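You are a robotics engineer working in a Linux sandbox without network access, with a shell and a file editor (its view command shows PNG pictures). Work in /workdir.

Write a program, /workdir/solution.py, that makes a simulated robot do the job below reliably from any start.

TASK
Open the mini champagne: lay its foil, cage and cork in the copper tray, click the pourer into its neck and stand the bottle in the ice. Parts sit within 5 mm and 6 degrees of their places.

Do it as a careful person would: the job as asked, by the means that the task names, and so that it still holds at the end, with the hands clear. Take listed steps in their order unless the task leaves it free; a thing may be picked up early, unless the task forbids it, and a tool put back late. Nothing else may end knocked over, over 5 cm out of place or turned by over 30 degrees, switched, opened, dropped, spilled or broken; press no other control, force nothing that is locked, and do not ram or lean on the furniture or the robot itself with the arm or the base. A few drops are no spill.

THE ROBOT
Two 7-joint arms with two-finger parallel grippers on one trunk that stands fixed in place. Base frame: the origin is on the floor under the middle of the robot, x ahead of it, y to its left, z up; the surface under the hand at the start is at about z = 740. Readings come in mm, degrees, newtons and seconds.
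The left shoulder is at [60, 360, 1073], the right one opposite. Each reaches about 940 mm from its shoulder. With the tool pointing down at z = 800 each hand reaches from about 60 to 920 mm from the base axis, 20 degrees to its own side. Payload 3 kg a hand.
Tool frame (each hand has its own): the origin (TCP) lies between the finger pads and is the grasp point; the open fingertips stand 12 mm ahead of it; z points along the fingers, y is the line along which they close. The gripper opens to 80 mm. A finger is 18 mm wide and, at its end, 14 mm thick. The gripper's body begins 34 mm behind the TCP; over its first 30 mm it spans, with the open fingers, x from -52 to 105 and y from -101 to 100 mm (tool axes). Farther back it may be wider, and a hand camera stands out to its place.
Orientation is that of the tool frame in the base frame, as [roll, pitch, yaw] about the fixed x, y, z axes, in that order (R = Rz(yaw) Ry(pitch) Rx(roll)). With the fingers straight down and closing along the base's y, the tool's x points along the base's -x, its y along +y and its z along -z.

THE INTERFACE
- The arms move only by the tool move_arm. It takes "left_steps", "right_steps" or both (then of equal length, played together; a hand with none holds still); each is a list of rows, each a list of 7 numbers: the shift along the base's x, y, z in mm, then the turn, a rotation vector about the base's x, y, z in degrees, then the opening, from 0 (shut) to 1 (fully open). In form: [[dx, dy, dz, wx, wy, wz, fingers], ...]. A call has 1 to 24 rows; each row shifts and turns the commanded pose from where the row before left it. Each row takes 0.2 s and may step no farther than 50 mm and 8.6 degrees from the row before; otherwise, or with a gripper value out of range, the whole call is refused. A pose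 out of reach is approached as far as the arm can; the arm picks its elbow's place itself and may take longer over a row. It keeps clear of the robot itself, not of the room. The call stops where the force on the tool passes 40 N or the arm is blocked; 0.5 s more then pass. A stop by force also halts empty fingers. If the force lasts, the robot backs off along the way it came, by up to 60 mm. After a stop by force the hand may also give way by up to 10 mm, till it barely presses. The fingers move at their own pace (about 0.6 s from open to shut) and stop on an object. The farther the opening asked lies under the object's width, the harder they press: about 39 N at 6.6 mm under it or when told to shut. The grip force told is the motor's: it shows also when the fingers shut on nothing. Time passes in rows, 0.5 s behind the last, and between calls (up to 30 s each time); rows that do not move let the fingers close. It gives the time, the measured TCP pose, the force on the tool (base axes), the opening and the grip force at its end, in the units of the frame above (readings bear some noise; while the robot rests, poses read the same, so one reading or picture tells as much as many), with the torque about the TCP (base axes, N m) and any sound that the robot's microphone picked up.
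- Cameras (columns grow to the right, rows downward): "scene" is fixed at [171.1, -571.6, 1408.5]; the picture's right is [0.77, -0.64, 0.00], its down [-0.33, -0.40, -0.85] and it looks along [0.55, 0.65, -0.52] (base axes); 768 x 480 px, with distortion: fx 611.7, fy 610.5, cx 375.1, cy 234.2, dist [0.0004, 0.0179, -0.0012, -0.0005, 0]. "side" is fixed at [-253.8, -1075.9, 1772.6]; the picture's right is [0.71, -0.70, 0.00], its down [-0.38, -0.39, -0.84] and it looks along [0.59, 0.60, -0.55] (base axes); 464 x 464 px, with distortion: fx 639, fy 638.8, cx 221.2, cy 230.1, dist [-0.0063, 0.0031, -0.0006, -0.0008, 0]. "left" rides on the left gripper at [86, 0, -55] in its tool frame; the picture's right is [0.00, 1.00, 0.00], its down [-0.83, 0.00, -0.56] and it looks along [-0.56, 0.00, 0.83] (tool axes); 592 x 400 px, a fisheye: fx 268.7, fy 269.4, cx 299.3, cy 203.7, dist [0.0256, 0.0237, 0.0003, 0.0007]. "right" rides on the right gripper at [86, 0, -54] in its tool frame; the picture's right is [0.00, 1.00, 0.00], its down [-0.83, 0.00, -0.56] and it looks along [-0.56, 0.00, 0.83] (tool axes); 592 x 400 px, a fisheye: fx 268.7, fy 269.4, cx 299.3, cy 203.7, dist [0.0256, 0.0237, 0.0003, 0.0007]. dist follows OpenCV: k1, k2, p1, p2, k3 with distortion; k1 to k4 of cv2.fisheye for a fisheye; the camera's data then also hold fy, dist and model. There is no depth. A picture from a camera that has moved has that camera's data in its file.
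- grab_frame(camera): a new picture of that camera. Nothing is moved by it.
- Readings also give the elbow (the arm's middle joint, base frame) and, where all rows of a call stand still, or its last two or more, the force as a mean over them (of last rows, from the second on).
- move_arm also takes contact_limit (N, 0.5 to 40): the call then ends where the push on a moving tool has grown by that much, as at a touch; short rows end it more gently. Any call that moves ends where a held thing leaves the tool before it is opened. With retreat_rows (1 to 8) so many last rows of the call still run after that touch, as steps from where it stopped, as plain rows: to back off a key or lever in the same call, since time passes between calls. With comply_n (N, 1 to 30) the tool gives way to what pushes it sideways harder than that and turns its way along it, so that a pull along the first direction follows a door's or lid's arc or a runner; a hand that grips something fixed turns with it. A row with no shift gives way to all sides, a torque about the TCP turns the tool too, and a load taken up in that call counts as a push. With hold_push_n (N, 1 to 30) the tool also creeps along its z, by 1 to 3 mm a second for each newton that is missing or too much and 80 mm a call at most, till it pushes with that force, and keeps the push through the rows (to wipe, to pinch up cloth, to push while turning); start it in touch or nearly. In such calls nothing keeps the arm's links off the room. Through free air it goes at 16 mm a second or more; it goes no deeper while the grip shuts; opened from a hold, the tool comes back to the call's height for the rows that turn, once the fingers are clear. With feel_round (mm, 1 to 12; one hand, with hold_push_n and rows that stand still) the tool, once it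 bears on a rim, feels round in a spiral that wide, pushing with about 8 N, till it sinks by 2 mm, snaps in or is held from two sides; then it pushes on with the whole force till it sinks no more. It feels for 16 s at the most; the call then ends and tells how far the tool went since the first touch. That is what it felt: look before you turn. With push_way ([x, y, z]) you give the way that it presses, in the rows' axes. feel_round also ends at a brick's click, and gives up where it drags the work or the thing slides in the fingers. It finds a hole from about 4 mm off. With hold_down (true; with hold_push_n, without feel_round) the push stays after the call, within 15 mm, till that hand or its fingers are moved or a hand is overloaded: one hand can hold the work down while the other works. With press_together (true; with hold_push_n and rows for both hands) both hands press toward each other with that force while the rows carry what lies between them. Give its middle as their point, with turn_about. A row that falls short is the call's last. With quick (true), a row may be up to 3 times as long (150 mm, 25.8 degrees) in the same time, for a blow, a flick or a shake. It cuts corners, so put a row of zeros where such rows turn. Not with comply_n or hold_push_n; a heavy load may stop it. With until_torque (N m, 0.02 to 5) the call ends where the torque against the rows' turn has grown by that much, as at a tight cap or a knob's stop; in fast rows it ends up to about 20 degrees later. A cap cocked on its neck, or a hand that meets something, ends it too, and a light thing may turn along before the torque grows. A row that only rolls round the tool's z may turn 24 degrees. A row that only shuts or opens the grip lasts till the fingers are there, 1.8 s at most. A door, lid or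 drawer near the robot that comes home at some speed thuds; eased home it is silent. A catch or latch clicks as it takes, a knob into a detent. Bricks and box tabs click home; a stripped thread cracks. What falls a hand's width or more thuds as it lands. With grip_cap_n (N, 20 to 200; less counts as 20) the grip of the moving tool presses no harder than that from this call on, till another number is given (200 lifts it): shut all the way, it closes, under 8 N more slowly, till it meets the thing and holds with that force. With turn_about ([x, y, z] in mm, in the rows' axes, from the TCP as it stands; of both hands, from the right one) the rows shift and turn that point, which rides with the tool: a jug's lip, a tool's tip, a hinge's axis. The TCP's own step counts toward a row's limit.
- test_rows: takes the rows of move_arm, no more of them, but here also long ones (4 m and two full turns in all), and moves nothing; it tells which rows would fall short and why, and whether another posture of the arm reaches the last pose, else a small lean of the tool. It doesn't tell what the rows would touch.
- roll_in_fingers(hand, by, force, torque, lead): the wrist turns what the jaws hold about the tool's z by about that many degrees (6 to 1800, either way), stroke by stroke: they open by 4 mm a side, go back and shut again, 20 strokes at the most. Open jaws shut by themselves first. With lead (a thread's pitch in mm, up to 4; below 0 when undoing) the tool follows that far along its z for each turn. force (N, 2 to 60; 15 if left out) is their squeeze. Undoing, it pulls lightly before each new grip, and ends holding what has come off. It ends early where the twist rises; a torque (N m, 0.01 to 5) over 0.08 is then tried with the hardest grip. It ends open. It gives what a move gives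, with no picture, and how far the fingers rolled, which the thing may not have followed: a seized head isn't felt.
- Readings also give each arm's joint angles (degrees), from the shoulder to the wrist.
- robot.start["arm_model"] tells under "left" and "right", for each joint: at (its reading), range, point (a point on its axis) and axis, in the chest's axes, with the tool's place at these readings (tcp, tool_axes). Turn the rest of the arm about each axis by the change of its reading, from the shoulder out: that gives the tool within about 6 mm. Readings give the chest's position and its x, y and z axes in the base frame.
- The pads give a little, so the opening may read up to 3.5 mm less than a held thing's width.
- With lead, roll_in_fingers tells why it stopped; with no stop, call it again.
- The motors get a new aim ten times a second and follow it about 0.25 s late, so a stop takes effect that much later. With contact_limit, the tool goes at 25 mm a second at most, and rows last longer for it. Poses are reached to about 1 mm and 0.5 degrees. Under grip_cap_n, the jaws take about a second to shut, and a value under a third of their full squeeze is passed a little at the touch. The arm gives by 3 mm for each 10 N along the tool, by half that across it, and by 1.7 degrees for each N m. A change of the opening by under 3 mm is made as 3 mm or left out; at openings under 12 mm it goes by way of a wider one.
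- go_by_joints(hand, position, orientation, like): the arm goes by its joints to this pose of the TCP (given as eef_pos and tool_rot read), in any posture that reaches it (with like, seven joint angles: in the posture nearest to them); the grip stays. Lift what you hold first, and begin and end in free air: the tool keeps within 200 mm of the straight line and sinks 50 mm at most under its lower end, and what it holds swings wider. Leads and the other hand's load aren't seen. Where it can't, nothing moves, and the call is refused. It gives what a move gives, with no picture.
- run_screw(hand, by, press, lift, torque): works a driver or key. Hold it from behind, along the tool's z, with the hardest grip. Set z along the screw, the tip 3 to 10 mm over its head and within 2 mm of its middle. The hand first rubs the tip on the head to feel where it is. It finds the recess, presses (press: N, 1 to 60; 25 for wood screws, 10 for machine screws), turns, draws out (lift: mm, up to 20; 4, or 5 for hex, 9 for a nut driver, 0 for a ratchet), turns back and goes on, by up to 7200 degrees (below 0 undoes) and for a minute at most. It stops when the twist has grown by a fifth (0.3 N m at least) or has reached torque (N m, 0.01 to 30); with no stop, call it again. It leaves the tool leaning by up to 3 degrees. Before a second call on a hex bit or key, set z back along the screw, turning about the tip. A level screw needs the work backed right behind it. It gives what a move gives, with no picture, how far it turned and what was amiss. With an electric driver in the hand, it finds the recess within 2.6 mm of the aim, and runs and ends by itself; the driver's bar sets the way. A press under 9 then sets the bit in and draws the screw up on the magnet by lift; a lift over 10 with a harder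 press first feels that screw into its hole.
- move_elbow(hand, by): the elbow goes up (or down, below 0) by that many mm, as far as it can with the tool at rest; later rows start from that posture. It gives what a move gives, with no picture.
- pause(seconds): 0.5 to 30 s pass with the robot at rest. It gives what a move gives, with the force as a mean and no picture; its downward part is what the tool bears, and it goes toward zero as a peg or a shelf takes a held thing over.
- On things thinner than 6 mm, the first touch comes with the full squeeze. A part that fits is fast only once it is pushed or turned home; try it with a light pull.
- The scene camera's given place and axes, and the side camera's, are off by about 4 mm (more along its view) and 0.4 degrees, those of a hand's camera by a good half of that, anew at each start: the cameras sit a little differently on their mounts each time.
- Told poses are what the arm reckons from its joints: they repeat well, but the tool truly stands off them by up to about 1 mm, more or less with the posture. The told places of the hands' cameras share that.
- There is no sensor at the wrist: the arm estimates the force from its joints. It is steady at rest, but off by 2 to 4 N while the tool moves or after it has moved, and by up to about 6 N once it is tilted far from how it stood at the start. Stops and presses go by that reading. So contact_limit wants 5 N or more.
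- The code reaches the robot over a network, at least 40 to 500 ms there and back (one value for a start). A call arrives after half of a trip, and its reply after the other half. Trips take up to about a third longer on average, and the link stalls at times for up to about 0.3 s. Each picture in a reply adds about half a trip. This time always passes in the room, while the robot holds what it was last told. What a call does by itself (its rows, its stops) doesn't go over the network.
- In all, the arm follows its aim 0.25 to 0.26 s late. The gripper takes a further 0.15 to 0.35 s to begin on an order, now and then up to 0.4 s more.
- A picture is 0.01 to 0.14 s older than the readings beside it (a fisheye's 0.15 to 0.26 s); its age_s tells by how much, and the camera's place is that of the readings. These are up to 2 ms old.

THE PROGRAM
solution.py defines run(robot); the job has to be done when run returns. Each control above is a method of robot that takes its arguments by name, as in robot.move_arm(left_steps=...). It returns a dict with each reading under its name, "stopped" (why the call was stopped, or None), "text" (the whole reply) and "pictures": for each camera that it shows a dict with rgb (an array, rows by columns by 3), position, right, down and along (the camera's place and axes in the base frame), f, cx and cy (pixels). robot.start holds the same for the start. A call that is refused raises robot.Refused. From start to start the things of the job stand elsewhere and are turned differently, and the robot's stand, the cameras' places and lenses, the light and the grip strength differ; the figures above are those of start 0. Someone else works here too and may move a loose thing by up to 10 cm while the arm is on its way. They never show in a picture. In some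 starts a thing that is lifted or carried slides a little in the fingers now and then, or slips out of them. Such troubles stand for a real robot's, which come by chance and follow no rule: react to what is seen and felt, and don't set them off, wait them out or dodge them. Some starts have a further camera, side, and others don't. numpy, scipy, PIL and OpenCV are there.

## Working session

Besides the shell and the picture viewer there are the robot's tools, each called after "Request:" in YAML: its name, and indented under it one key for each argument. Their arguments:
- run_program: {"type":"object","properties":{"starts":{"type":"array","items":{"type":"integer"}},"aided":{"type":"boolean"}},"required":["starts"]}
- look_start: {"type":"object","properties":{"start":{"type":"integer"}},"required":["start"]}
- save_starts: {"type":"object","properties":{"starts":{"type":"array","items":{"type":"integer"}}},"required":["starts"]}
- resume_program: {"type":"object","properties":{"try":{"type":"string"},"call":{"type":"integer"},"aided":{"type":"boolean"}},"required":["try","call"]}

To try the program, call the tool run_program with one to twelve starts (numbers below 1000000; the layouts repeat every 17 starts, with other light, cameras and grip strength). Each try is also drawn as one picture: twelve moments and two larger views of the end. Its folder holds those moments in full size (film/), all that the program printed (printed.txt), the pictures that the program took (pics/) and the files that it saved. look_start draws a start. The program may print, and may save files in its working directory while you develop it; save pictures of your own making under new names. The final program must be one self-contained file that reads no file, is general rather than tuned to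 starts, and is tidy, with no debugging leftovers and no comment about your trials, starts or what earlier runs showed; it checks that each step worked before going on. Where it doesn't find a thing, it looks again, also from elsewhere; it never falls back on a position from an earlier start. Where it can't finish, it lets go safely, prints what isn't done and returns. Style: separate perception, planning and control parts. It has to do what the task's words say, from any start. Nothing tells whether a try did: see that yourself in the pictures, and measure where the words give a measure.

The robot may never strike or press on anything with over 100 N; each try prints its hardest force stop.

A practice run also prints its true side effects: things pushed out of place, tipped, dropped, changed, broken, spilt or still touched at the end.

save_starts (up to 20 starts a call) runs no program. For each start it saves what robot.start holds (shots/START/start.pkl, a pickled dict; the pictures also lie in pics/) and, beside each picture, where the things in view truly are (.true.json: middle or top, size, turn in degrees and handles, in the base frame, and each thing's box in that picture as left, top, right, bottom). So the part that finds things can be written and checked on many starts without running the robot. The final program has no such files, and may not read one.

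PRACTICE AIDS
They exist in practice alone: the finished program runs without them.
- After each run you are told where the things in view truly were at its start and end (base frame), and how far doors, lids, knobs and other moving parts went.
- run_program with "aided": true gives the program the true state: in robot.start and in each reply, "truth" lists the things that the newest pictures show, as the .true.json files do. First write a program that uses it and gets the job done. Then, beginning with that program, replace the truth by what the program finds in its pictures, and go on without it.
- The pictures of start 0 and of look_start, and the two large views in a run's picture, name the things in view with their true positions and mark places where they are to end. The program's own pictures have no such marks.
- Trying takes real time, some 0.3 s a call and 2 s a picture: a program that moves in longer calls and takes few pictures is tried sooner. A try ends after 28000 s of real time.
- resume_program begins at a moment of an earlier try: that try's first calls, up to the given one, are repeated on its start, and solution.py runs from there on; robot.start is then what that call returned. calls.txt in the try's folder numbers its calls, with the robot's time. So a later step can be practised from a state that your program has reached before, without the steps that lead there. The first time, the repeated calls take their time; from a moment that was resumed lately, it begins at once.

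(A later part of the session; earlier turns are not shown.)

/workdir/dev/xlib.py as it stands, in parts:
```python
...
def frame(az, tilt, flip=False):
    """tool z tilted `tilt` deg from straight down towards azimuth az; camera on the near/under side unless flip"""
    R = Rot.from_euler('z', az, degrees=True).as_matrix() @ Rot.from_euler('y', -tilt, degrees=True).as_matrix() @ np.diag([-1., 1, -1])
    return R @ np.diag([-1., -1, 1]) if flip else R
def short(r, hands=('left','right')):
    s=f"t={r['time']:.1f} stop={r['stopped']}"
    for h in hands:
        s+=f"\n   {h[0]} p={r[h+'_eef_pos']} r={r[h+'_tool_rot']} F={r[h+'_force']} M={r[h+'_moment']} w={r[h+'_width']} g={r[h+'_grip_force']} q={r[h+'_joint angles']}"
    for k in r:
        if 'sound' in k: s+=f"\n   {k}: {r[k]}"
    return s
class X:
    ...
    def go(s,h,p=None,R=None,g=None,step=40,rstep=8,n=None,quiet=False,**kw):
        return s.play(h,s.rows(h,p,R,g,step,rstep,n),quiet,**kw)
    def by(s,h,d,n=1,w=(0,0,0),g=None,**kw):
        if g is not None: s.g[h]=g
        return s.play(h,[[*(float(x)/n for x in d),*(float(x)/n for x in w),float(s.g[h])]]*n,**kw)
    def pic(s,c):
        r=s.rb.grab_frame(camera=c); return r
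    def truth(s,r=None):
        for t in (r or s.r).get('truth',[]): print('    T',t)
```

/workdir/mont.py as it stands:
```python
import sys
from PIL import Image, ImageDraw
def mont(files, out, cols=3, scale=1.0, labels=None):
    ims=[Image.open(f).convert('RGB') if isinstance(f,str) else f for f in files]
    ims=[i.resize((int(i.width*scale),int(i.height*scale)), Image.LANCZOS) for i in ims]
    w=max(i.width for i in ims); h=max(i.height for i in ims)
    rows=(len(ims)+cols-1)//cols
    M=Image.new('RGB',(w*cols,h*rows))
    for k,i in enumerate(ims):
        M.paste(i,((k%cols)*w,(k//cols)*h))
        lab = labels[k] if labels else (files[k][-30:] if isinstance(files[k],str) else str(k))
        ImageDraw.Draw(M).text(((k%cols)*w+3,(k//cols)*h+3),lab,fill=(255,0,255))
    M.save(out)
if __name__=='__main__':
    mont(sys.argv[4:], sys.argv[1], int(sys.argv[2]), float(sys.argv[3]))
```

```bash
cd /workdir; cat > dev/x2.py <<'E'
def torpy(R): return [float(v) for v in Rot.from_matrix(R).as_euler('xyz',degrees=True)]
def run(robot):
    x=X(robot)
    b=np.array([604,144,0.])
    RL=frame(-60,90,True); z=RL[:,2]
    p=b+[0,0,1020]-120*z
    x.r=robot.go_by_joints(hand='left',position=[float(v) for v in p],orientation=torpy(RL),like=[-15,20,25,124,105,68,12])
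    print(x.r['text'])
    x.pic('left')
    x.go('left',b+[0,0,940]-120*z,RL); x.by('left',(0,0,0),quiet=True); x.pic('left')
    x.go('left',b+[0,0,825]-90*z,RL); x.by('left',(0,0,0),quiet=True); x.pic('left')
    x.go('left',b+[0,0,825]-3*z,RL,step=15); x.by('left',(0,0,0)); x.pic('left')
    x.by('left',(0,0,0),g=0); x.by('left',(0,0,0),n=3); x.truth(x.pic('left'))
    RR=frame(30,0)
    x.go('right',b+[0,0,1050],RR); x.by('right',(0,0,0),quiet=True); x.pic('right')
    x.go('right',b+[0,0,938],RR,g=0.7,step=15); x.by('right',(0,0,0)); x.pic('right'); x.pic('left'); x.pic('scene')
    x.by('right',(0,0,0),g=0,grip_cap_n=20); x.by('right',(0,0,0),n=3); x.pic('right')
    for i in range(14):
        r=x.by('right',(0,0,2),n=1,quiet=True); print(short(r))
    r=x.by('right',(0,0,50),n=3); print(r['text']); x.truth(x.pic('right')); x.pic('left')
E
cat dev/xlib.py dev/x2.py > solution.py
```

```text
(no output)
```

Request:
run_program:
  starts: [2]
  aided: true

```text
start 2: the program ran to its end; ended at 38 s after 42 calls; force stops 0; side effects: mini is still touched; mini foil is still touched; picture: runs/006_start2/film.png
truly, at the start (base frame, mm): chiller tray middle [766.0, -83.0, 788.0], turned -51.0 degrees; mini champagne bottle middle [604.0, 144.0, 835.0], turned 37.0 degrees; gold foil middle [604.0, 144.0, 932.0], turned 37.0 degrees; copper pourer middle [585.0, -40.0, 777.0], turned -90.0 degrees
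truly, at the end (base frame, mm): chiller tray middle [766.0, -83.0, 788.0], turned -51.0 degrees; mini champagne bottle middle [604.0, 145.0, 835.0], turned 37.0 degrees; gold foil middle [604.0, 145.0, 1010.0], turned 37.0 degrees; wire cage middle [604.0, 145.0, 933.0], turned 37.0 degrees; small cork middle [604.0, 145.0, 931.0], turned 37.0 degrees; copper pourer middle [585.0, -40.0, 777.0], turned -90.0 degrees
 q=[30.7, 42.4, 17.5, 73.7, -13.0, 65.6, 19.2]
t=35.9 stop=None
   l p=[602.9, 147.5, 825.0] r=[32.2, -90.0, 87.8] F=[1.7, -0.9, -1.7] M=[0.17, -0.29, -0.13] w=55.5 g=29.7 q=[1.6, 38.9, 3.8, 128.2, 123.4, 80.7, 9.4]
   r p=[603.4, 144.3, 964.2] r=[-179.9, 0.2, -150.0] F=[-0.8, 2.8, -1.7] M=[-0.4, 0.02, -0.18] w=34.2 g=18.2 q=[30.7, 42.3, 17.5, 73.6, -13.0, 65.8, 19.2]
t=36.7 stop=None
   l p=[602.9, 147.5, 825.0] r=[-146.5, -90.0, -93.5] F=[1.7, -1.0, -2.0] M=[0.16, -0.31, -0.12] w=55.5 g=30.4 q=[1.6, 38.9, 3.8, 128.2, 123.4, 80.7, 9.4]
   r p=[603.7, 144.7, 965.4] r=[-179.9, 0.2, -150.0] F=[0.9, 2.9, -0.5] M=[-0.4, 0.2, -0.14] w=34.2 g=17.8 q=[30.7, 42.3, 17.5, 73.5, -13.0, 65.9, 19.2]
t=37.9 stop=None
   r p=[603.3, 144.7, 1015.9] r=[-179.9, 0.2, -150.0] F=[-0.8, 1.0, -1.0] M=[-0.16, -0.08, -0.1] w=34.2 g=17.9 q=[30.9, 40.2, 17.9, 69.5, -12.2, 72.0, 18.6]
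time: 37.9
left_eef_pos: [602.9, 147.5, 825.0]
left_tool_rot: [29.0, -90.0, 91.0]
left_force: [2.4, -1.3, -2.9]
left_moment: [0.14, -0.35, -0.11]
left_width: 55.5
left_grip_force: 29.5
left_joint angles: [1.6, 38.8, 3.8, 128.2, 123.4, 80.7, 9.4]
left_elbow: [322.1, 347.0, 1268.0]
right_eef_pos: [603.3, 144.7, 1015.9]
right_tool_rot: [-179.9, 0.2, -150.0]
right_force: [-0.8, 1.0, -1.0]
right_moment: [-0.16, -0.08, -0.1]
right_width: 34.2
right_grip_force: 17.9
right_joint angles: [30.9, 40.2, 17.9, 69.5, -12.2, 72.0, 18.6]
right_elbow: [273.0, -203.1, 1264.2]
right joints allow a turn about the tool's z of: [110.0, -240.0]
chest position: [-0.0, -0.0, 1073.2]
chest axes: [[1.0, 0.0, -0.0001], [0.0, 1.0, -0.0001], [0.0001, 0.0001, 1.0]]
    T {'name': 'chiller tray', 'centre': [766.0, -83.0, 788.0], 'size': [260.0, 150.0, 96.0], 'yaw': -51.0, 'tilt': 0, 'foot_top_z': [740.0, 836.0]}
    T {'name': 'mini champagne bottle', 'centre': [604.0, 145.0, 835.0], 'size': [56.0, 56.0, 190.0], 'yaw': 37.0, 'tilt': 0, 'foot_top_z': [740.0, 930.0]}
    T {'name': 'gold foil', 'centre': [604.0, 145.0, 1010.0], 'size': [36.0, 36.0, 42.0], 'yaw': 37.0, 'tilt': 0, 'foot_top_z': [989.0, 1031.0]}
    T {'name': 'wire cage', 'centre': [604.0, 145.0, 933.0], 'size': [33.0, 31.0, 35.0], 'yaw': 37.0, 'tilt': 0, 'foot_top_z': [915.0, 950.0]}
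    T {'name': 'small cork', 'centre': [604.0, 145.0, 931.0], 'size': [26.0, 26.0, 34.0], 'yaw': 37.0, 'tilt': 0, 'foot_top_z': [914.0, 948.0]}
    T {'name': 'copper pourer', 'centre': [585.0, -40.0, 777.0], 'size': [27.0, 27.0, 68.0], 'yaw': -90.0, 'tilt': 0, 'foot_top_z': [743.0, 811.0]}
```

```bash
cd /workdir; cat > dev/cmp.py <<'E'
import re,sys
# compact view of printed.txt
for l in open(sys.argv[1]):
    if re.match(r'(left|right|chest|time)[_ :]',l): continue
    l=re.sub(r' q=\[.*\]','',l.rstrip()); l=re.sub(r', ',',',l)
    if l.startswith('t='): print(); print(l.replace('stop=None',''),end='')
    elif l.startswith('   l ') or l.startswith('   r '): print(l[2:],end='')
    else: print('\n'+l[:260],end='')
E
python3 dev/cmp.py runs/006_start2/printed.txt | sed 's/ r=\[[^]]*\]//g' | head -40; python3 mont.py view/a.png 3 1.0 $(ls runs/006_start2/pics/*.png | grep -v 000_)
```

```text
t=4.6  l p=[543.7,247.4,940.2] F=[2.3,-1.3,-0.9] M=[0.08,-0.25,-0.12] w=80.0 g=0.1
t=6.6  l p=[558.7,221.4,824.8] F=[3.0,-1.5,-0.8] M=[0.11,-0.23,-0.09] w=80.0 g=0.0
t=9.2  l p=[602.8,146.4,825.0] F=[1.8,-0.6,-2.1] M=[0.09,-0.25,-0.22] w=80.0 g=0.1
t=9.9  l p=[602.7,146.6,825.1] F=[2.0,-0.7,-2.0] M=[0.1,-0.24,-0.24] w=80.0 g=0.0
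t=11.7  l p=[602.6,146.4,825.2] F=[2.0,-0.2,-2.2] M=[0.08,-0.23,-0.24] w=55.5 g=29.6
t=12.8  l p=[602.5,146.5,825.2] F=[1.5,-0.7,-2.3] M=[0.02,-0.25,-0.25] w=55.5 g=30.0
    T {'name': 'chiller tray','centre': [766.0,-83.0,788.0],'size': [260.0,150.0,96.0],'yaw': -51.0,'tilt': 0,'foot_top_z': [740.0,836.0]}
    T {'name': 'mini champagne bottle','centre': [604.0,145.0,835.0],'size': [56.0,56.0,190.0],'yaw': 37.0,'tilt': 0,'foot_top_z': [740.0,930.0]}
    T {'name': 'gold foil','centre': [604.0,145.0,932.0],'size': [36.0,36.0,42.0],'yaw': 37.0,'tilt': 0,'foot_top_z': [910.0,953.0]}
    T {'name': 'copper pourer','centre': [585.0,-40.0,777.0],'size': [27.0,27.0,68.0],'yaw': -90.0,'tilt': 0,'foot_top_z': [743.0,811.0]}
t=16.4  r p=[603.7,143.8,1050.3] F=[-0.3,-0.2,0.4] M=[-0.06,-0.11,-0.09] w=80.0 g=0.0
t=20.2  r p=[603.4,144.4,938.4] F=[1.2,-1.8,-0.7] M=[0.04,0.13,0.04] w=56.0 g=0.0
t=20.9  r p=[603.2,144.6,937.8] F=[0.8,-1.2,-0.3] M=[-0.02,0.09,0.06] w=56.0 g=0.0
t=23.2  r p=[603.2,144.7,937.9] F=[0.9,-1.0,-0.4] M=[-0.04,0.07,0.05] w=34.2 g=17.4
t=24.3  r p=[603.2,144.7,937.9] F=[0.6,-1.1,-0.4] M=[-0.05,0.08,0.05] w=34.2 g=17.1
t=25.2  l p=[602.6,146.5,825.2] F=[1.2,-1.6,-2.1] M=[0.06,-0.38,-0.14] w=55.5 g=29.7 r p=[603.3,144.4,938.0] F=[1.1,-1.1,-4.9] M=[-0.06,0.06,0.04] w=34.2 g=18.0
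t=25.9  l p=[603.0,146.6,826.2] F=[0.9,-2.2,1.4] M=[0.11,-0.44,-0.15] w=55.5 g=29.8 r p=[603.5,144.1,939.0] F=[2.2,-0.4,-10.3] M=[-0.09,0.13,0.0] w=34.2 g=17.7
t=26.7  l p=[603.3,146.3,827.0] F=[0.5,-2.3,3.2] M=[0.07,-0.41,-0.1] w=55.5 g=29.8 r p=[603.6,144.3,939.7] F=[1.2,-0.6,-11.3] M=[-0.08,-0.01,-0.03] w=34.2 g=18.2
t=27.4  l p=[603.8,146.3,828.2] F=[-0.1,-2.0,6.8] M=[0.01,-0.51,-0.18] w=55.5 g=29.7 r p=[603.9,144.3,941.2] F=[1.7,0.8,-13.7] M=[-0.31,-0.1,-0.04] w=34.2 g=18.3
t=28.9  l p=[603.0,147.3,825.1] F=[2.3,-1.6,-1.5] M=[0.27,-0.25,-0.13] w=55.5 g=29.8 r p=[603.6,143.9,946.6] F=[0.1,2.4,-1.5] M=[-0.23,0.14,0.11] w=34.2 g=18.1
t=30.5  l p=[602.9,147.5,825.1] F=[1.9,-1.3,-2.0] M=[0.21,-0.29,-0.12] w=55.5 g=29.8 r p=[603.4,144.3,949.7] F=[-1.7,0.7,-2.1] M=[-0.14,-0.1,-0.01] w=34.2 g=17.6
t=31.2  l p=[602.9,147.5,825.0] F=[1.7,-1.1,-1.9] M=[0.19,-0.3,-0.12] w=55.5 g=30.0 r p=[603.5,144.6,952.1] F=[-1.2,1.0,-1.4] M=[-0.19,-0.02,-0.06] w=34.2 g=17.5
t=32.0  l p=[602.9,147.5,825.0] F=[1.6,-1.1,-1.4] M=[0.21,-0.32,-0.09] w=55.5 g=30.5 r p=[603.2,144.8,954.4] F=[-0.7,0.1,-1.6] M=[-0.06,0.02,-0.08] w=34.2 g=18.3
t=32.8  l p=[602.9,147.5,825.0] F=[1.9,-1.1,-1.9] M=[0.19,-0.31,-0.11] w=55.5 g=29.8 r p=[603.3,144.6,955.3] F=[-2.0,0.2,0.8] M=[-0.09,-0.13,-0.05] w=34.2 g=17.8
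t=33.5  l p=[603.0,147.3,825.1] F=[1.8,-1.3,-2.0] M=[0.24,-0.29,-0.12] w=55.5 g=29.6 r p=[603.7,144.0,957.5] F=[0.4,-0.1,0.4] M=[-0.04,0.15,-0.08] w=34.2 g=17.3
t=34.3  l p=[603.0,147.4,825.1] F=[1.9,-1.3,-2.0] M=[0.21,-0.29,-0.13] w=55.5 g=29.8 r p=[603.6,144.2,960.1] F=[-1.1,0.4,-1.0] M=[-0.08,0.01,-0.1] w=34.2 g=17.3
t=35.0  l p=[603.0,147.4,825.1] F=[1.5,-1.2,-1.9] M=[0.18,-0.3,-0.12] w=55.5 g=30.0 r p=[603.5,144.4,962.1] F=[-2.0,2.1,0.4] M=[-0.32,-0.1,-0.13] w=34.2 g=17.7
t=35.9  l p=[602.9,147.5,825.0] F=[1.7,-0.9,-1.7] M=[0.17,-0.29,-0.13] w=55.5 g=29.7 r p=[603.4,144.3,964.2] F=[-0.8,2.8,-1.7] M=[-0.4,0.02,-0.18] w=34.2 g=18.2
t=36.7  l p=[602.9,147.5,825.0] F=[1.7,-1.0,-2.0] M=[0.16,-0.31,-0.12] w=55.5 g=30.4 r p=[603.7,144.7,965.4] F=[0.9,2.9,-0.5] M=[-0.4,0.2,-0.14] w=34.2 g=17.8
t=37.9  r p=[603.3,144.7,1015.9] F=[-0.8,1.0,-1.0] M=[-0.16,-0.08,-0.1] w=34.2 g=17.9
    T {'name': 'chiller tray','centre': [766.0,-83.0,788.0],'size': [260.0,150.0,96.0],'yaw': -51.0,'tilt': 0,'foot_top_z': [740.0,836.0]}
    T {'name': 'mini champagne bottle','centre': [604.0,145.0,835.0],'size': [56.0,56.0,190.0],'yaw': 37.0,'tilt': 0,'foot_top_z': [740.0,930.0]}
    T {'name': 'gold foil','centre': [604.0,145.0,1010.0],'size': [36.0,36.0,42.0],'yaw': 37.0,'tilt': 0,'foot_top_z': [989.0,1031.0]}
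    T {'name': 'wire cage','centre': [604.0,145.0,933.0],'size': [33.0,31.0,35.0],'yaw': 37.0,'tilt': 0,'foot_top_z': [915.0,950.0]}
    T {'name': 'small cork','centre': [604.0,145.0,931.0],'size': [26.0,26.0,34.0],'yaw': 37.0,'tilt': 0,'foot_top_z': [914.0,948.0]}
    T {'name': 'copper pourer','centre': [585.0,-40.0,777.0],'size': [27.0,27.0,68.0],'yaw': -90.0,'tilt': 0,'foot_top_z': [743.0,811.0]}
```

View /workdir/view/a.png

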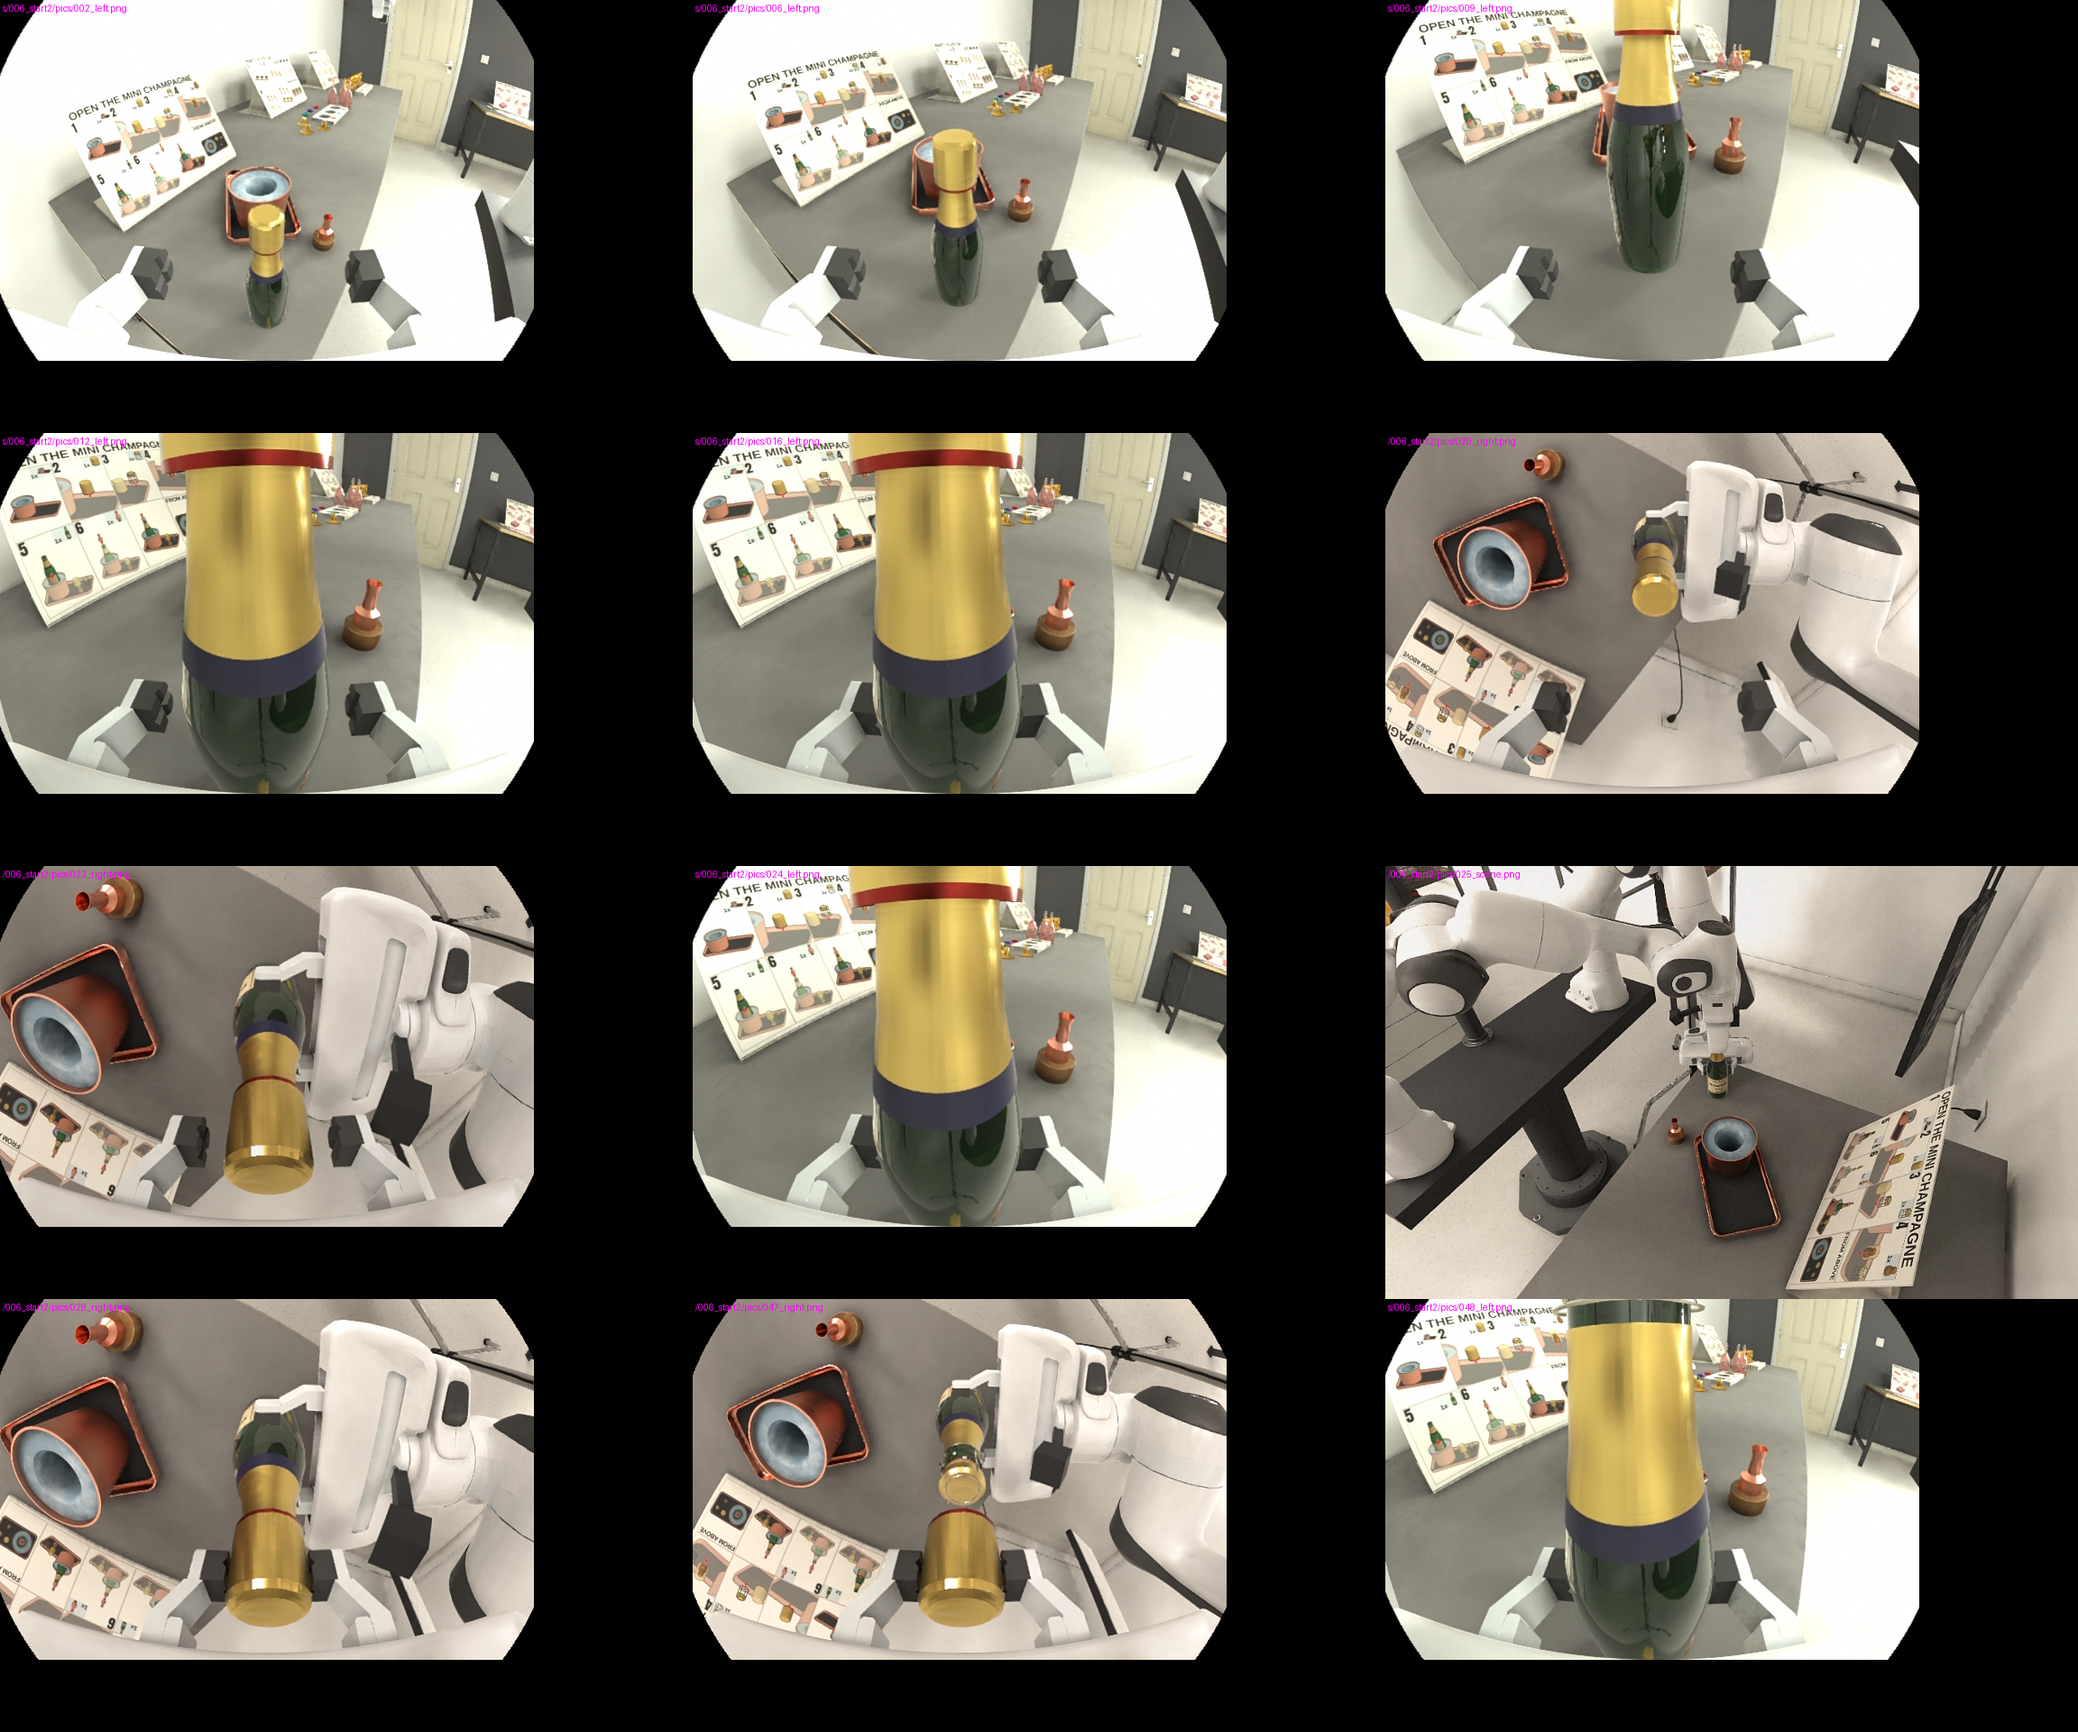

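```bash
cd /workdir; cat > dev/x3.py <<'E'
def torpy(R): return [float(v) for v in Rot.from_matrix(R).as_euler('xyz',degrees=True)]
def tray(u,v):
    a=np.radians(-51); return np.array([766+u*np.cos(a)-v*np.sin(a),-83+u*np.sin(a)+v*np.cos(a),0])
def line(r): print(f"   z={r['right_eef_pos']} F={r['right_force']} w={r['right_width']} g={r['right_grip_force']} | L {r['left_eef_pos']} F={r['left_force']} stop={r['stopped']}", [l for l in r['text'].split('\n') if not l.startswith(('left','right','chest','time'))])
def run(robot):
    x=X(robot); x.g={'left':0,'right':0}
    b=np.array([604,144.7,0.])
    RR=frame(30,0)
    def put(p,z,g):
        x.go('right',p+[0,0,1015],RR,quiet=True); x.go('right',p+[0,0,z+15],RR,quiet=True); x.pic('right')
        line(x.by('right',(0,0,-25),n=10,contact_limit=5,quiet=True)); line(x.by('right',(0,0,0),n=2,quiet=True))
        x.by('right',(0,0,0),g=g,quiet=True); x.by('right',(0,0,60),n=3,quiet=True); x.truth(x.pic('right'))
        x.go('right',p+[0,0,1015],RR,quiet=True)
    put(tray(100,-40),772,0.7)
    x.go('right',b+[0,0,1015],RR,quiet=True); x.go('right',b+[0,0,975],RR,quiet=True);x.pic('right')
    x.go('right',b+[0,0,943],RR,step=15,quiet=True); x.pic('right')
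    line(x.by('right',(0,0,0),g=0,grip_cap_n=20,quiet=True)); x.pic('right')
    for i in range(10): line(x.by('right',(0,0,2),quiet=True))
    line(x.by('right',(0,0,50),n=3,quiet=True)); x.truth(x.pic('right'))
    put(tray(100,10),772,0.6)
    x.go('right',b+[0,0,1015],RR,quiet=True); x.go('right',b+[0,0,975],RR,quiet=True);x.pic('right')
    x.go('right',b+[0,0,943],RR,step=15,quiet=True); x.pic('right')
    line(x.by('right',(0,0,0),g=0,grip_cap_n=200,quiet=True)); x.pic('right')
    for i in range(12): line(x.by('right',(0,0,2),quiet=True))
    line(x.by('right',(0,0,50),n=3,quiet=True)); x.truth(x.pic('right'))
E
cat dev/xlib.py dev/x3.py > solution.py
```

```text
(no output)
```

Request:
resume_program:
  try: "runs/006_start2"
  call: 40
  aided: true

```text
start 2: the program ran to its end; ended at 96 s after 58 calls; force stops 2, the hardest at 64 N; side effects: mini is still touched; mini cork is still touched; picture: runs/007_start2/film.png
truly, at the start (base frame, mm): chiller tray middle [766.0, -83.0, 788.0], turned -51.0 degrees; mini champagne bottle middle [604.0, 144.0, 835.0], turned 37.0 degrees; gold foil middle [604.0, 144.0, 932.0], turned 37.0 degrees; copper pourer middle [585.0, -40.0, 777.0], turned -90.0 degrees
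truly, at the end (base frame, mm): chiller tray middle [765.0, -82.0, 788.0], turned -51.0 degrees; mini champagne bottle middle [604.0, 146.0, 835.0], turned 38.0 degrees; gold foil middle [797.0, -187.0, 765.0], turned 37.0 degrees; wire cage middle [836.0, -153.0, 761.0], turned 38.0 degrees; small cork middle [604.0, 145.0, 1005.0], turned 38.0 degrees; copper pourer middle [585.0, -40.0, 777.0], turned -90.0 degrees
hardest at 64 N']
   z=[604.5, 144.7, 945.9] F=[1.2, 1.5, -14.2] w=24.2 g=30.0 | L [603.6, 147.1, 827.9] F=[0.5, -2.1, 5.2] stop=None ['stops so far: 2, the hardest at 64 N']
   z=[604.6, 144.7, 947.1] F=[0.1, -1.6, -17.5] w=24.2 g=29.9 | L [603.9, 146.6, 829.3] F=[-0.2, -1.9, 7.5] stop=None ['stops so far: 2, the hardest at 64 N']
   z=[605.2, 145.3, 950.2] F=[0.2, 1.1, -4.0] w=24.2 g=29.2 | L [603.3, 147.6, 827.2] F=[1.9, -1.6, -6.7] stop=None ['heard: pop', 'stops so far: 2, the hardest at 64 N']
   z=[604.2, 145.3, 957.4] F=[-0.2, -0.2, -1.2] w=24.2 g=30.4 | L [602.4, 147.6, 824.9] F=[1.3, -0.8, -2.2] stop=None ['stops so far: 2, the hardest at 64 N']
   z=[604.2, 145.2, 959.5] F=[-1.2, 1.3, -0.9] w=24.2 g=30.3 | L [602.4, 147.4, 824.9] F=[1.3, -0.9, -2.3] stop=None ['stops so far: 2, the hardest at 64 N']
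   z=[604.2, 145.2, 960.4] F=[-2.9, 1.6, -0.5] w=24.2 g=29.8 | L [602.4, 147.4, 824.9] F=[1.1, -1.0, -2.4] stop=None ['stops so far: 2, the hardest at 64 N']
   z=[604.1, 145.2, 962.6] F=[-1.7, 1.1, -0.8] w=24.2 g=30.2 | L [602.4, 147.4, 824.9] F=[1.3, -1.0, -2.5] stop=None ['stops so far: 2, the hardest at 64 N']
   z=[604.2, 145.3, 964.6] F=[-0.9, 0.8, -0.2] w=24.2 g=30.2 | L [602.4, 147.4, 824.9] F=[1.3, -1.1, -2.5] stop=None ['stops so far: 2, the hardest at 64 N']
   z=[604.3, 144.9, 966.7] F=[-0.7, 1.3, -1.5] w=24.2 g=29.6 | L [602.4, 147.4, 824.9] F=[1.3, -1.2, -2.5] stop=None ['stops so far: 2, the hardest at 64 N']
   z=[603.9, 144.5, 1017.1] F=[-1.3, -1.4, 0.0] w=24.2 g=29.9 | L [602.5, 147.4, 824.9] F=[1.4, -1.3, -3.1] stop=None ['stops so far: 2, the hardest at 64 N']
    T {'name': 'chiller tray', 'centre': [765.0, -82.0, 788.0], 'size': [260.0, 150.0, 96.0], 'yaw': -51.0, 'tilt': 0, 'foot_top_z': [740.0, 836.0]}
    T {'name': 'mini champagne bottle', 'centre': [604.0, 146.0, 835.0], 'size': [56.0, 56.0, 190.0], 'yaw': 38.0, 'tilt': 0, 'foot_top_z': [740.0, 930.0]}
    T {'name': 'gold foil', 'centre': [797.0, -187.0, 765.0], 'size': [36.0, 36.0, 42.0], 'yaw': 37.0, 'tilt': 0, 'foot_top_z': [744.0, 786.0]}
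    T {'name': 'wire cage', 'centre': [836.0, -153.0, 761.0], 'size': [33.0, 31.0, 35.0], 'yaw': 38.0, 'tilt': 0, 'foot_top_z': [744.0, 779.0]}
    T {'name': 'small cork', 'centre': [604.0, 145.0, 1005.0], 'size': [26.0, 26.0, 34.0], 'yaw': 38.0, 'tilt': 2, 'foot_top_z': [988.0, 1023.0]}
    T {'name': 'copper pourer', 'centre': [585.0, -40.0, 777.0], 'size': [27.0, 27.0, 68.0], 'yaw': -90.0, 'tilt': 0, 'foot_top_z': [743.0, 811.0]}
```

```bash
cd /workdir; grep -v "'chiller\|'mini champ\|'copper p" runs/007_start2/printed.txt | sed "s/'stops so far[^']*'//; s/, /,/g" | cut -c1-250 | head -42; python3 mont.py view/a.png 3 0.9 $(ls runs/007_start2/pics/*right.png | tail -12 | sed -n '1,4p;5,9p')
```

```text
t=42.4 stop=stopped in row 6 (right hand): the force on the tool passed its limit at 64 N (the readings are from after the stop); the commanded pose is now the measured one
   r p=[798.0,-186.7,793.1] r=[179.7,-0.3,-150.1] F=[-0.9,-2.2,0.1] M=[0.0,-0.18,0.0] w=34.2 g=18.0 q=[6.9,59.8,9.5,67.2,-9.9,54.1,-12.4]
t=44.7 stop=stopped in row 8 (right hand): the force on the tool changed by as much as was asked; the commanded pose now lies on the row's line,as far along as the tool got
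   r p=[798.2,-187.8,778.0] r=[179.8,-0.3,-150.1] F=[-1.6,-0.9,0.2] M=[0.06,-0.09,0.01] w=34.2 g=17.5 q=[7.0,61.5,9.3,66.3,-10.0,53.3,-12.4]
   z=[798.2,-187.8,778.0] F=[-1.6,-0.9,0.2] w=34.2 g=17.5 | L [602.8,147.0,824.8] F=[0.6,-2.8,-2.0] stop=stopped in row 8 (right hand): the force on the tool changed by as much as was asked; the commanded pose now lies on the row's line,as far along 
   z=[798.0,-187.7,777.8] F=[-0.3,-2.8,-0.8] w=34.2 g=18.1 | L [602.8,147.0,824.8] F=[0.6,-2.4,-2.2] stop=None []
    T {'name': 'gold foil','centre': [798.0,-188.0,765.0],'size': [36.0,36.0,42.0],'yaw': 37.0,'tilt': 0,'foot_top_z': [744.0,786.0]}
    T {'name': 'bottle leaflet','centre': [1059.0,-43.0,873.0],'size': [420.0,193.0,265.0],'yaw': -92.0,'tilt': 0,'foot_top_z': [740.0,1005.0]}
    T {'name': 'flute foot','centre': [840.0,-555.0,756.0],'size': [57.0,57.0,32.0],'yaw': -90.0,'tilt': 0,'foot_top_z': [740.0,772.0]}
   z=[603.9,144.5,942.3] F=[-1.1,0.5,-0.4] w=29.5 g=17.9 | L [602.9,146.7,825.0] F=[1.6,-3.0,-1.5] stop=None []
   z=[603.9,144.3,942.3] F=[-0.8,0.7,-5.1] w=29.5 g=18.0 | L [602.9,146.7,825.0] F=[1.4,-3.1,-0.9] stop=None []
   z=[604.0,144.2,943.5] F=[1.9,1.8,-9.3] w=29.5 g=18.1 | L [603.4,146.5,826.0] F=[1.2,-3.2,2.4] stop=None []
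   z=[604.4,144.3,944.6] F=[0.2,0.3,-13.2] w=29.5 g=17.8 | L [603.5,146.5,827.3] F=[1.6,-2.8,4.4] stop=None []
   z=[604.5,143.7,946.0] F=[0.0,0.1,-15.6] w=29.5 g=18.1 | L [603.7,146.4,828.5] F=[1.1,-2.7,7.7] stop=None []
   z=[604.3,144.6,951.5] F=[0.9,0.8,1.2] w=29.5 g=17.7 | L [602.6,147.5,824.9] F=[1.7,0.1,-2.0] stop=None ['heard: pop',]
   z=[604.0,144.5,954.5] F=[-2.8,1.5,0.0] w=29.5 g=18.2 | L [602.6,147.4,824.9] F=[1.8,-0.1,-2.0] stop=None []
   z=[604.1,144.5,956.7] F=[-0.5,0.4,-0.4] w=29.5 g=18.5 | L [602.6,147.4,824.9] F=[2.0,-0.2,-1.9] stop=None []
   z=[603.9,144.4,959.2] F=[-1.1,-0.2,0.9] w=29.5 g=18.2 | L [602.6,147.4,824.9] F=[1.8,-0.1,-1.5] stop=None []
   z=[604.2,144.4,960.8] F=[-1.7,0.8,-0.6] w=29.5 g=18.3 | L [602.6,147.4,824.9] F=[2.1,-0.3,-2.5] stop=None []
   z=[604.2,144.3,962.2] F=[-2.5,-0.1,-0.5] w=29.5 g=18.5 | L [602.6,147.4,824.9] F=[1.9,-0.1,-2.1] stop=None []
   z=[603.8,144.8,1012.8] F=[-2.1,0.7,-0.7] w=29.8 g=18.5 | L [602.7,147.3,824.9] F=[2.3,-0.2,-2.4] stop=None []
    T {'name': 'gold foil','centre': [798.0,-188.0,765.0],'size': [36.0,36.0,42.0],'yaw': 37.0,'tilt': 0,'foot_top_z': [744.0,786.0]}
    T {'name': 'wire cage','centre': [604.0,145.0,1003.0],'size': [33.0,31.0,35.0],'yaw': 38.0,'tilt': 0,'foot_top_z': [986.0,1021.0]}
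    T {'name': 'small cork','centre': [604.0,145.0,931.0],'size': [26.0,26.0,34.0],'yaw': 37.0,'tilt': 0,'foot_top_z': [914.0,948.0]}
t=71.6 stop=stopped in row 6 (right hand): the force on the tool passed its limit at 53 N (the readings are from after the stop); the commanded pose is now the measured one
   r p=[835.8,-153.1,798.9] r=[180.0,0.2,-149.8] F=[-2.0,-0.8,-1.7] M=[0.14,-0.22,0.09] w=29.8 g=18.4 q=[14.8,76.2,0.4,35.0,-0.4,68.6,-15.2]
t=72.9 stop=stopped in row 3 (right hand): the force on the tool changed by as much as was asked; the commanded pose now lies on the row's line,as far along as the tool got
   r p=[835.4,-152.9,798.9] r=[179.7,0.2,-149.9] F=[-0.8,-1.7,0.8] M=[0.23,-0.06,-0.04] w=29.8 g=18.7 q=[14.7,76.1,0.6,35.3,-0.3,68.5,-15.2]
   z=[835.4,-152.9,798.9] F=[-0.8,-1.7,0.8] w=29.8 g=18.7 | L [602.7,147.0,824.8] F=[3.1,-1.8,-4.4] stop=stopped in row 3 (right hand): the force on the tool changed by as much as was asked; the commanded pose now lies on the row's line,as far along 
   z=[835.4,-152.9,798.8] F=[-1.0,-1.4,0.2] w=29.8 g=18.5 | L [602.7,147.0,824.8] F=[3.0,-1.8,-4.1] stop=None []
    T {'name': 'gold foil','centre': [797.0,-187.0,765.0],'size': [36.0,36.0,42.0],'yaw': 37.0,'tilt': 0,'foot_top_z': [744.0,786.0]}
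    T {'name': 'wire cage','centre': [836.0,-153.0,761.0],'size': [33.0,31.0,35.0],'yaw': 38.0,'tilt': 0,'foot_top_z': [744.0,779.0]}
    T {'name': 'bottle leaflet','centre': [1059.0,-43.0,873.0],'size': [420.0,193.0,265.0],'yaw': -92.0,'tilt': 0,'foot_top_z': [740.0,1005.0]}
    T {'name': 'flute foot','centre': [840.0,-555.0,756.0],'size': [57.0,57.0,32.0],'yaw': -90.0,'tilt': 0,'foot_top_z': [740.0,772.0]}
   z=[604.1,144.5,942.8] F=[-0.4,1.1,-1.3] w=24.2 g=30.2 | L [602.9,146.6,825.1] F=[1.9,-2.6,-2.9] stop=None []
   z=[604.1,144.3,942.9] F=[-0.2,1.1,-5.8] w=24.2 g=30.1 | L [602.9,146.6,825.1] F=[1.6,-2.6,-2.4] stop=None []
   z=[604.5,144.3,943.7] F=[0.5,1.5,-9.1] w=24.2 g=30.1 | L [602.9,146.6,826.0] F=[1.1,-2.5,0.4] stop=None []
   z=[604.5,144.2,945.0] F=[0.4,1.2,-12.8] w=24.2 g=29.7 | L [603.5,146.6,827.2] F=[0.6,-2.4,3.4] stop=None []
   z=[604.5,144.7,945.9] F=[1.2,1.5,-14.2] w=24.2 g=30.0 | L [603.6,147.1,827.9] F=[0.5,-2.1,5.2] stop=None []
   z=[604.6,144.7,947.1] F=[0.1,-1.6,-17.5] w=24.2 g=29.9 | L [603.9,146.6,829.3] F=[-0.2,-1.9,7.5] stop=None []
   z=[605.2,145.3,950.2] F=[0.2,1.1,-4.0] w=24.2 g=29.2 | L [603.3,147.6,827.2] F=[1.9,-1.6,-6.7] stop=None ['heard: pop',]
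   z=[604.2,145.3,957.4] F=[-0.2,-0.2,-1.2] w=24.2 g=30.4 | L [602.4,147.6,824.9] F=[1.3,-0.8,-2.2] stop=None []
```

View /workdir/view/a.png

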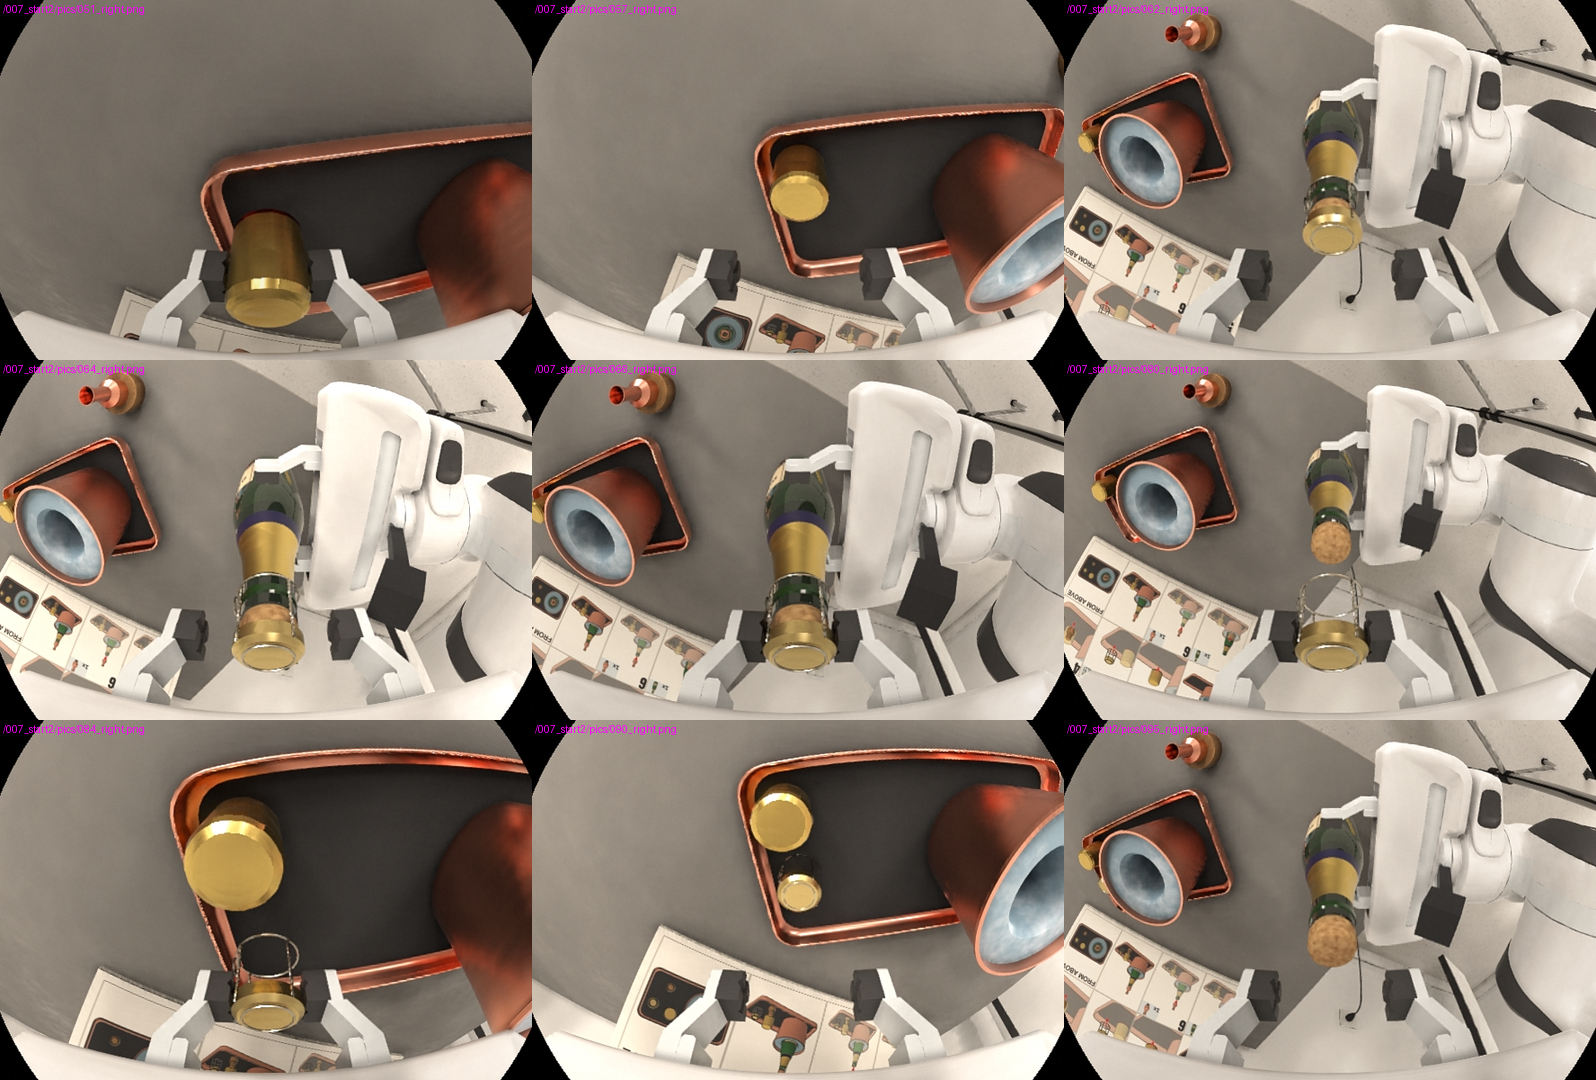

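```bash
cd /workdir
cat > dev/x4.py <<'E'
def torpy(R): return [float(v) for v in Rot.from_matrix(R).as_euler('xyz',degrees=True)]
def line(r): print(f"   z={r['right_eef_pos']} F={r['right_force']} w={r['right_width']} g={r['right_grip_force']} | L {r['left_eef_pos']} F={r['left_force']} stop={r['stopped']}", [l for l in r['text'].split('\n') if not l.startswith(('left','right','chest','time','stops'))])
def run(robot):
    x=X(robot); x.g={'left':0,'right':0}
    b=np.array([604,145.5,0.]); pr=np.array([585,-40,0.])
    RR=frame(30,0); RL=frame(-60,90,True); z=RL[:,2]
    def pic(c): x.by('right',(0,0,0),quiet=True); return x.pic(c)
    x.by('left',(0,0,0),g=1,quiet=True); x.go('left',b+[0,0,825]-60*z,RL,quiet=True); x.go('left',b+[0,0,900]-70*z,RL,quiet=True)
    x.go('right',b+[0,0,990],RR,quiet=True)
    pic('left')
    x.go('left',b+[0,0,950]-70*z,RL,quiet=True); pic('left')
    x.go('left',b+[0,0,830]-130*z,RL,quiet=True); pic('left')
    x.go('right',[600,-200,1000],frame(0,0),quiet=True); x.go('right',[600,-200,775],quiet=True); x.by('right',(0,0,0),g=.8,quiet=True)
    x.go('right',[600,-200,900],quiet=True); x.go('right',pr+[0,0,870],frame(0,0),quiet=True); pic('right')
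    x.go('right',pr+[0,0,781],step=15,quiet=True); pic('right')
    line(x.by('right',(0,0,0),g=0,quiet=True)); pic('right')
    for i in range(4): line(x.by('right',(0,0,2),quiet=True))
    line(x.by('right',(0,0,60),n=4,quiet=True)); x.truth(pic('right'))
    x.go('right',pr+[0,0,1020],RR,quiet=True); x.go('right',b+[0,0,1000],RR,quiet=True)
    x.go('left',b+[0,0,920]-50*z,RL,quiet=True); pic('left'); x.truth(pic('right'))
    x.go('left',b+[0,0,825]-60*z,RL,quiet=True); x.go('left',b+[0,0,825]-2*z,RL,step=15,quiet=True); line(x.by('left',(0,0,0),g=0,quiet=True))
    x.go('right',b+[0,0,972],RR,quiet=True); x.truth(pic('right'))
E
cat dev/xlib.py dev/x4.py > solution.py; tail -3 runs/007_start2/calls.txt
```

```text
96 94.8 s move_arm
97 95.9 s move_arm
98 96.0 s grab_frame
```

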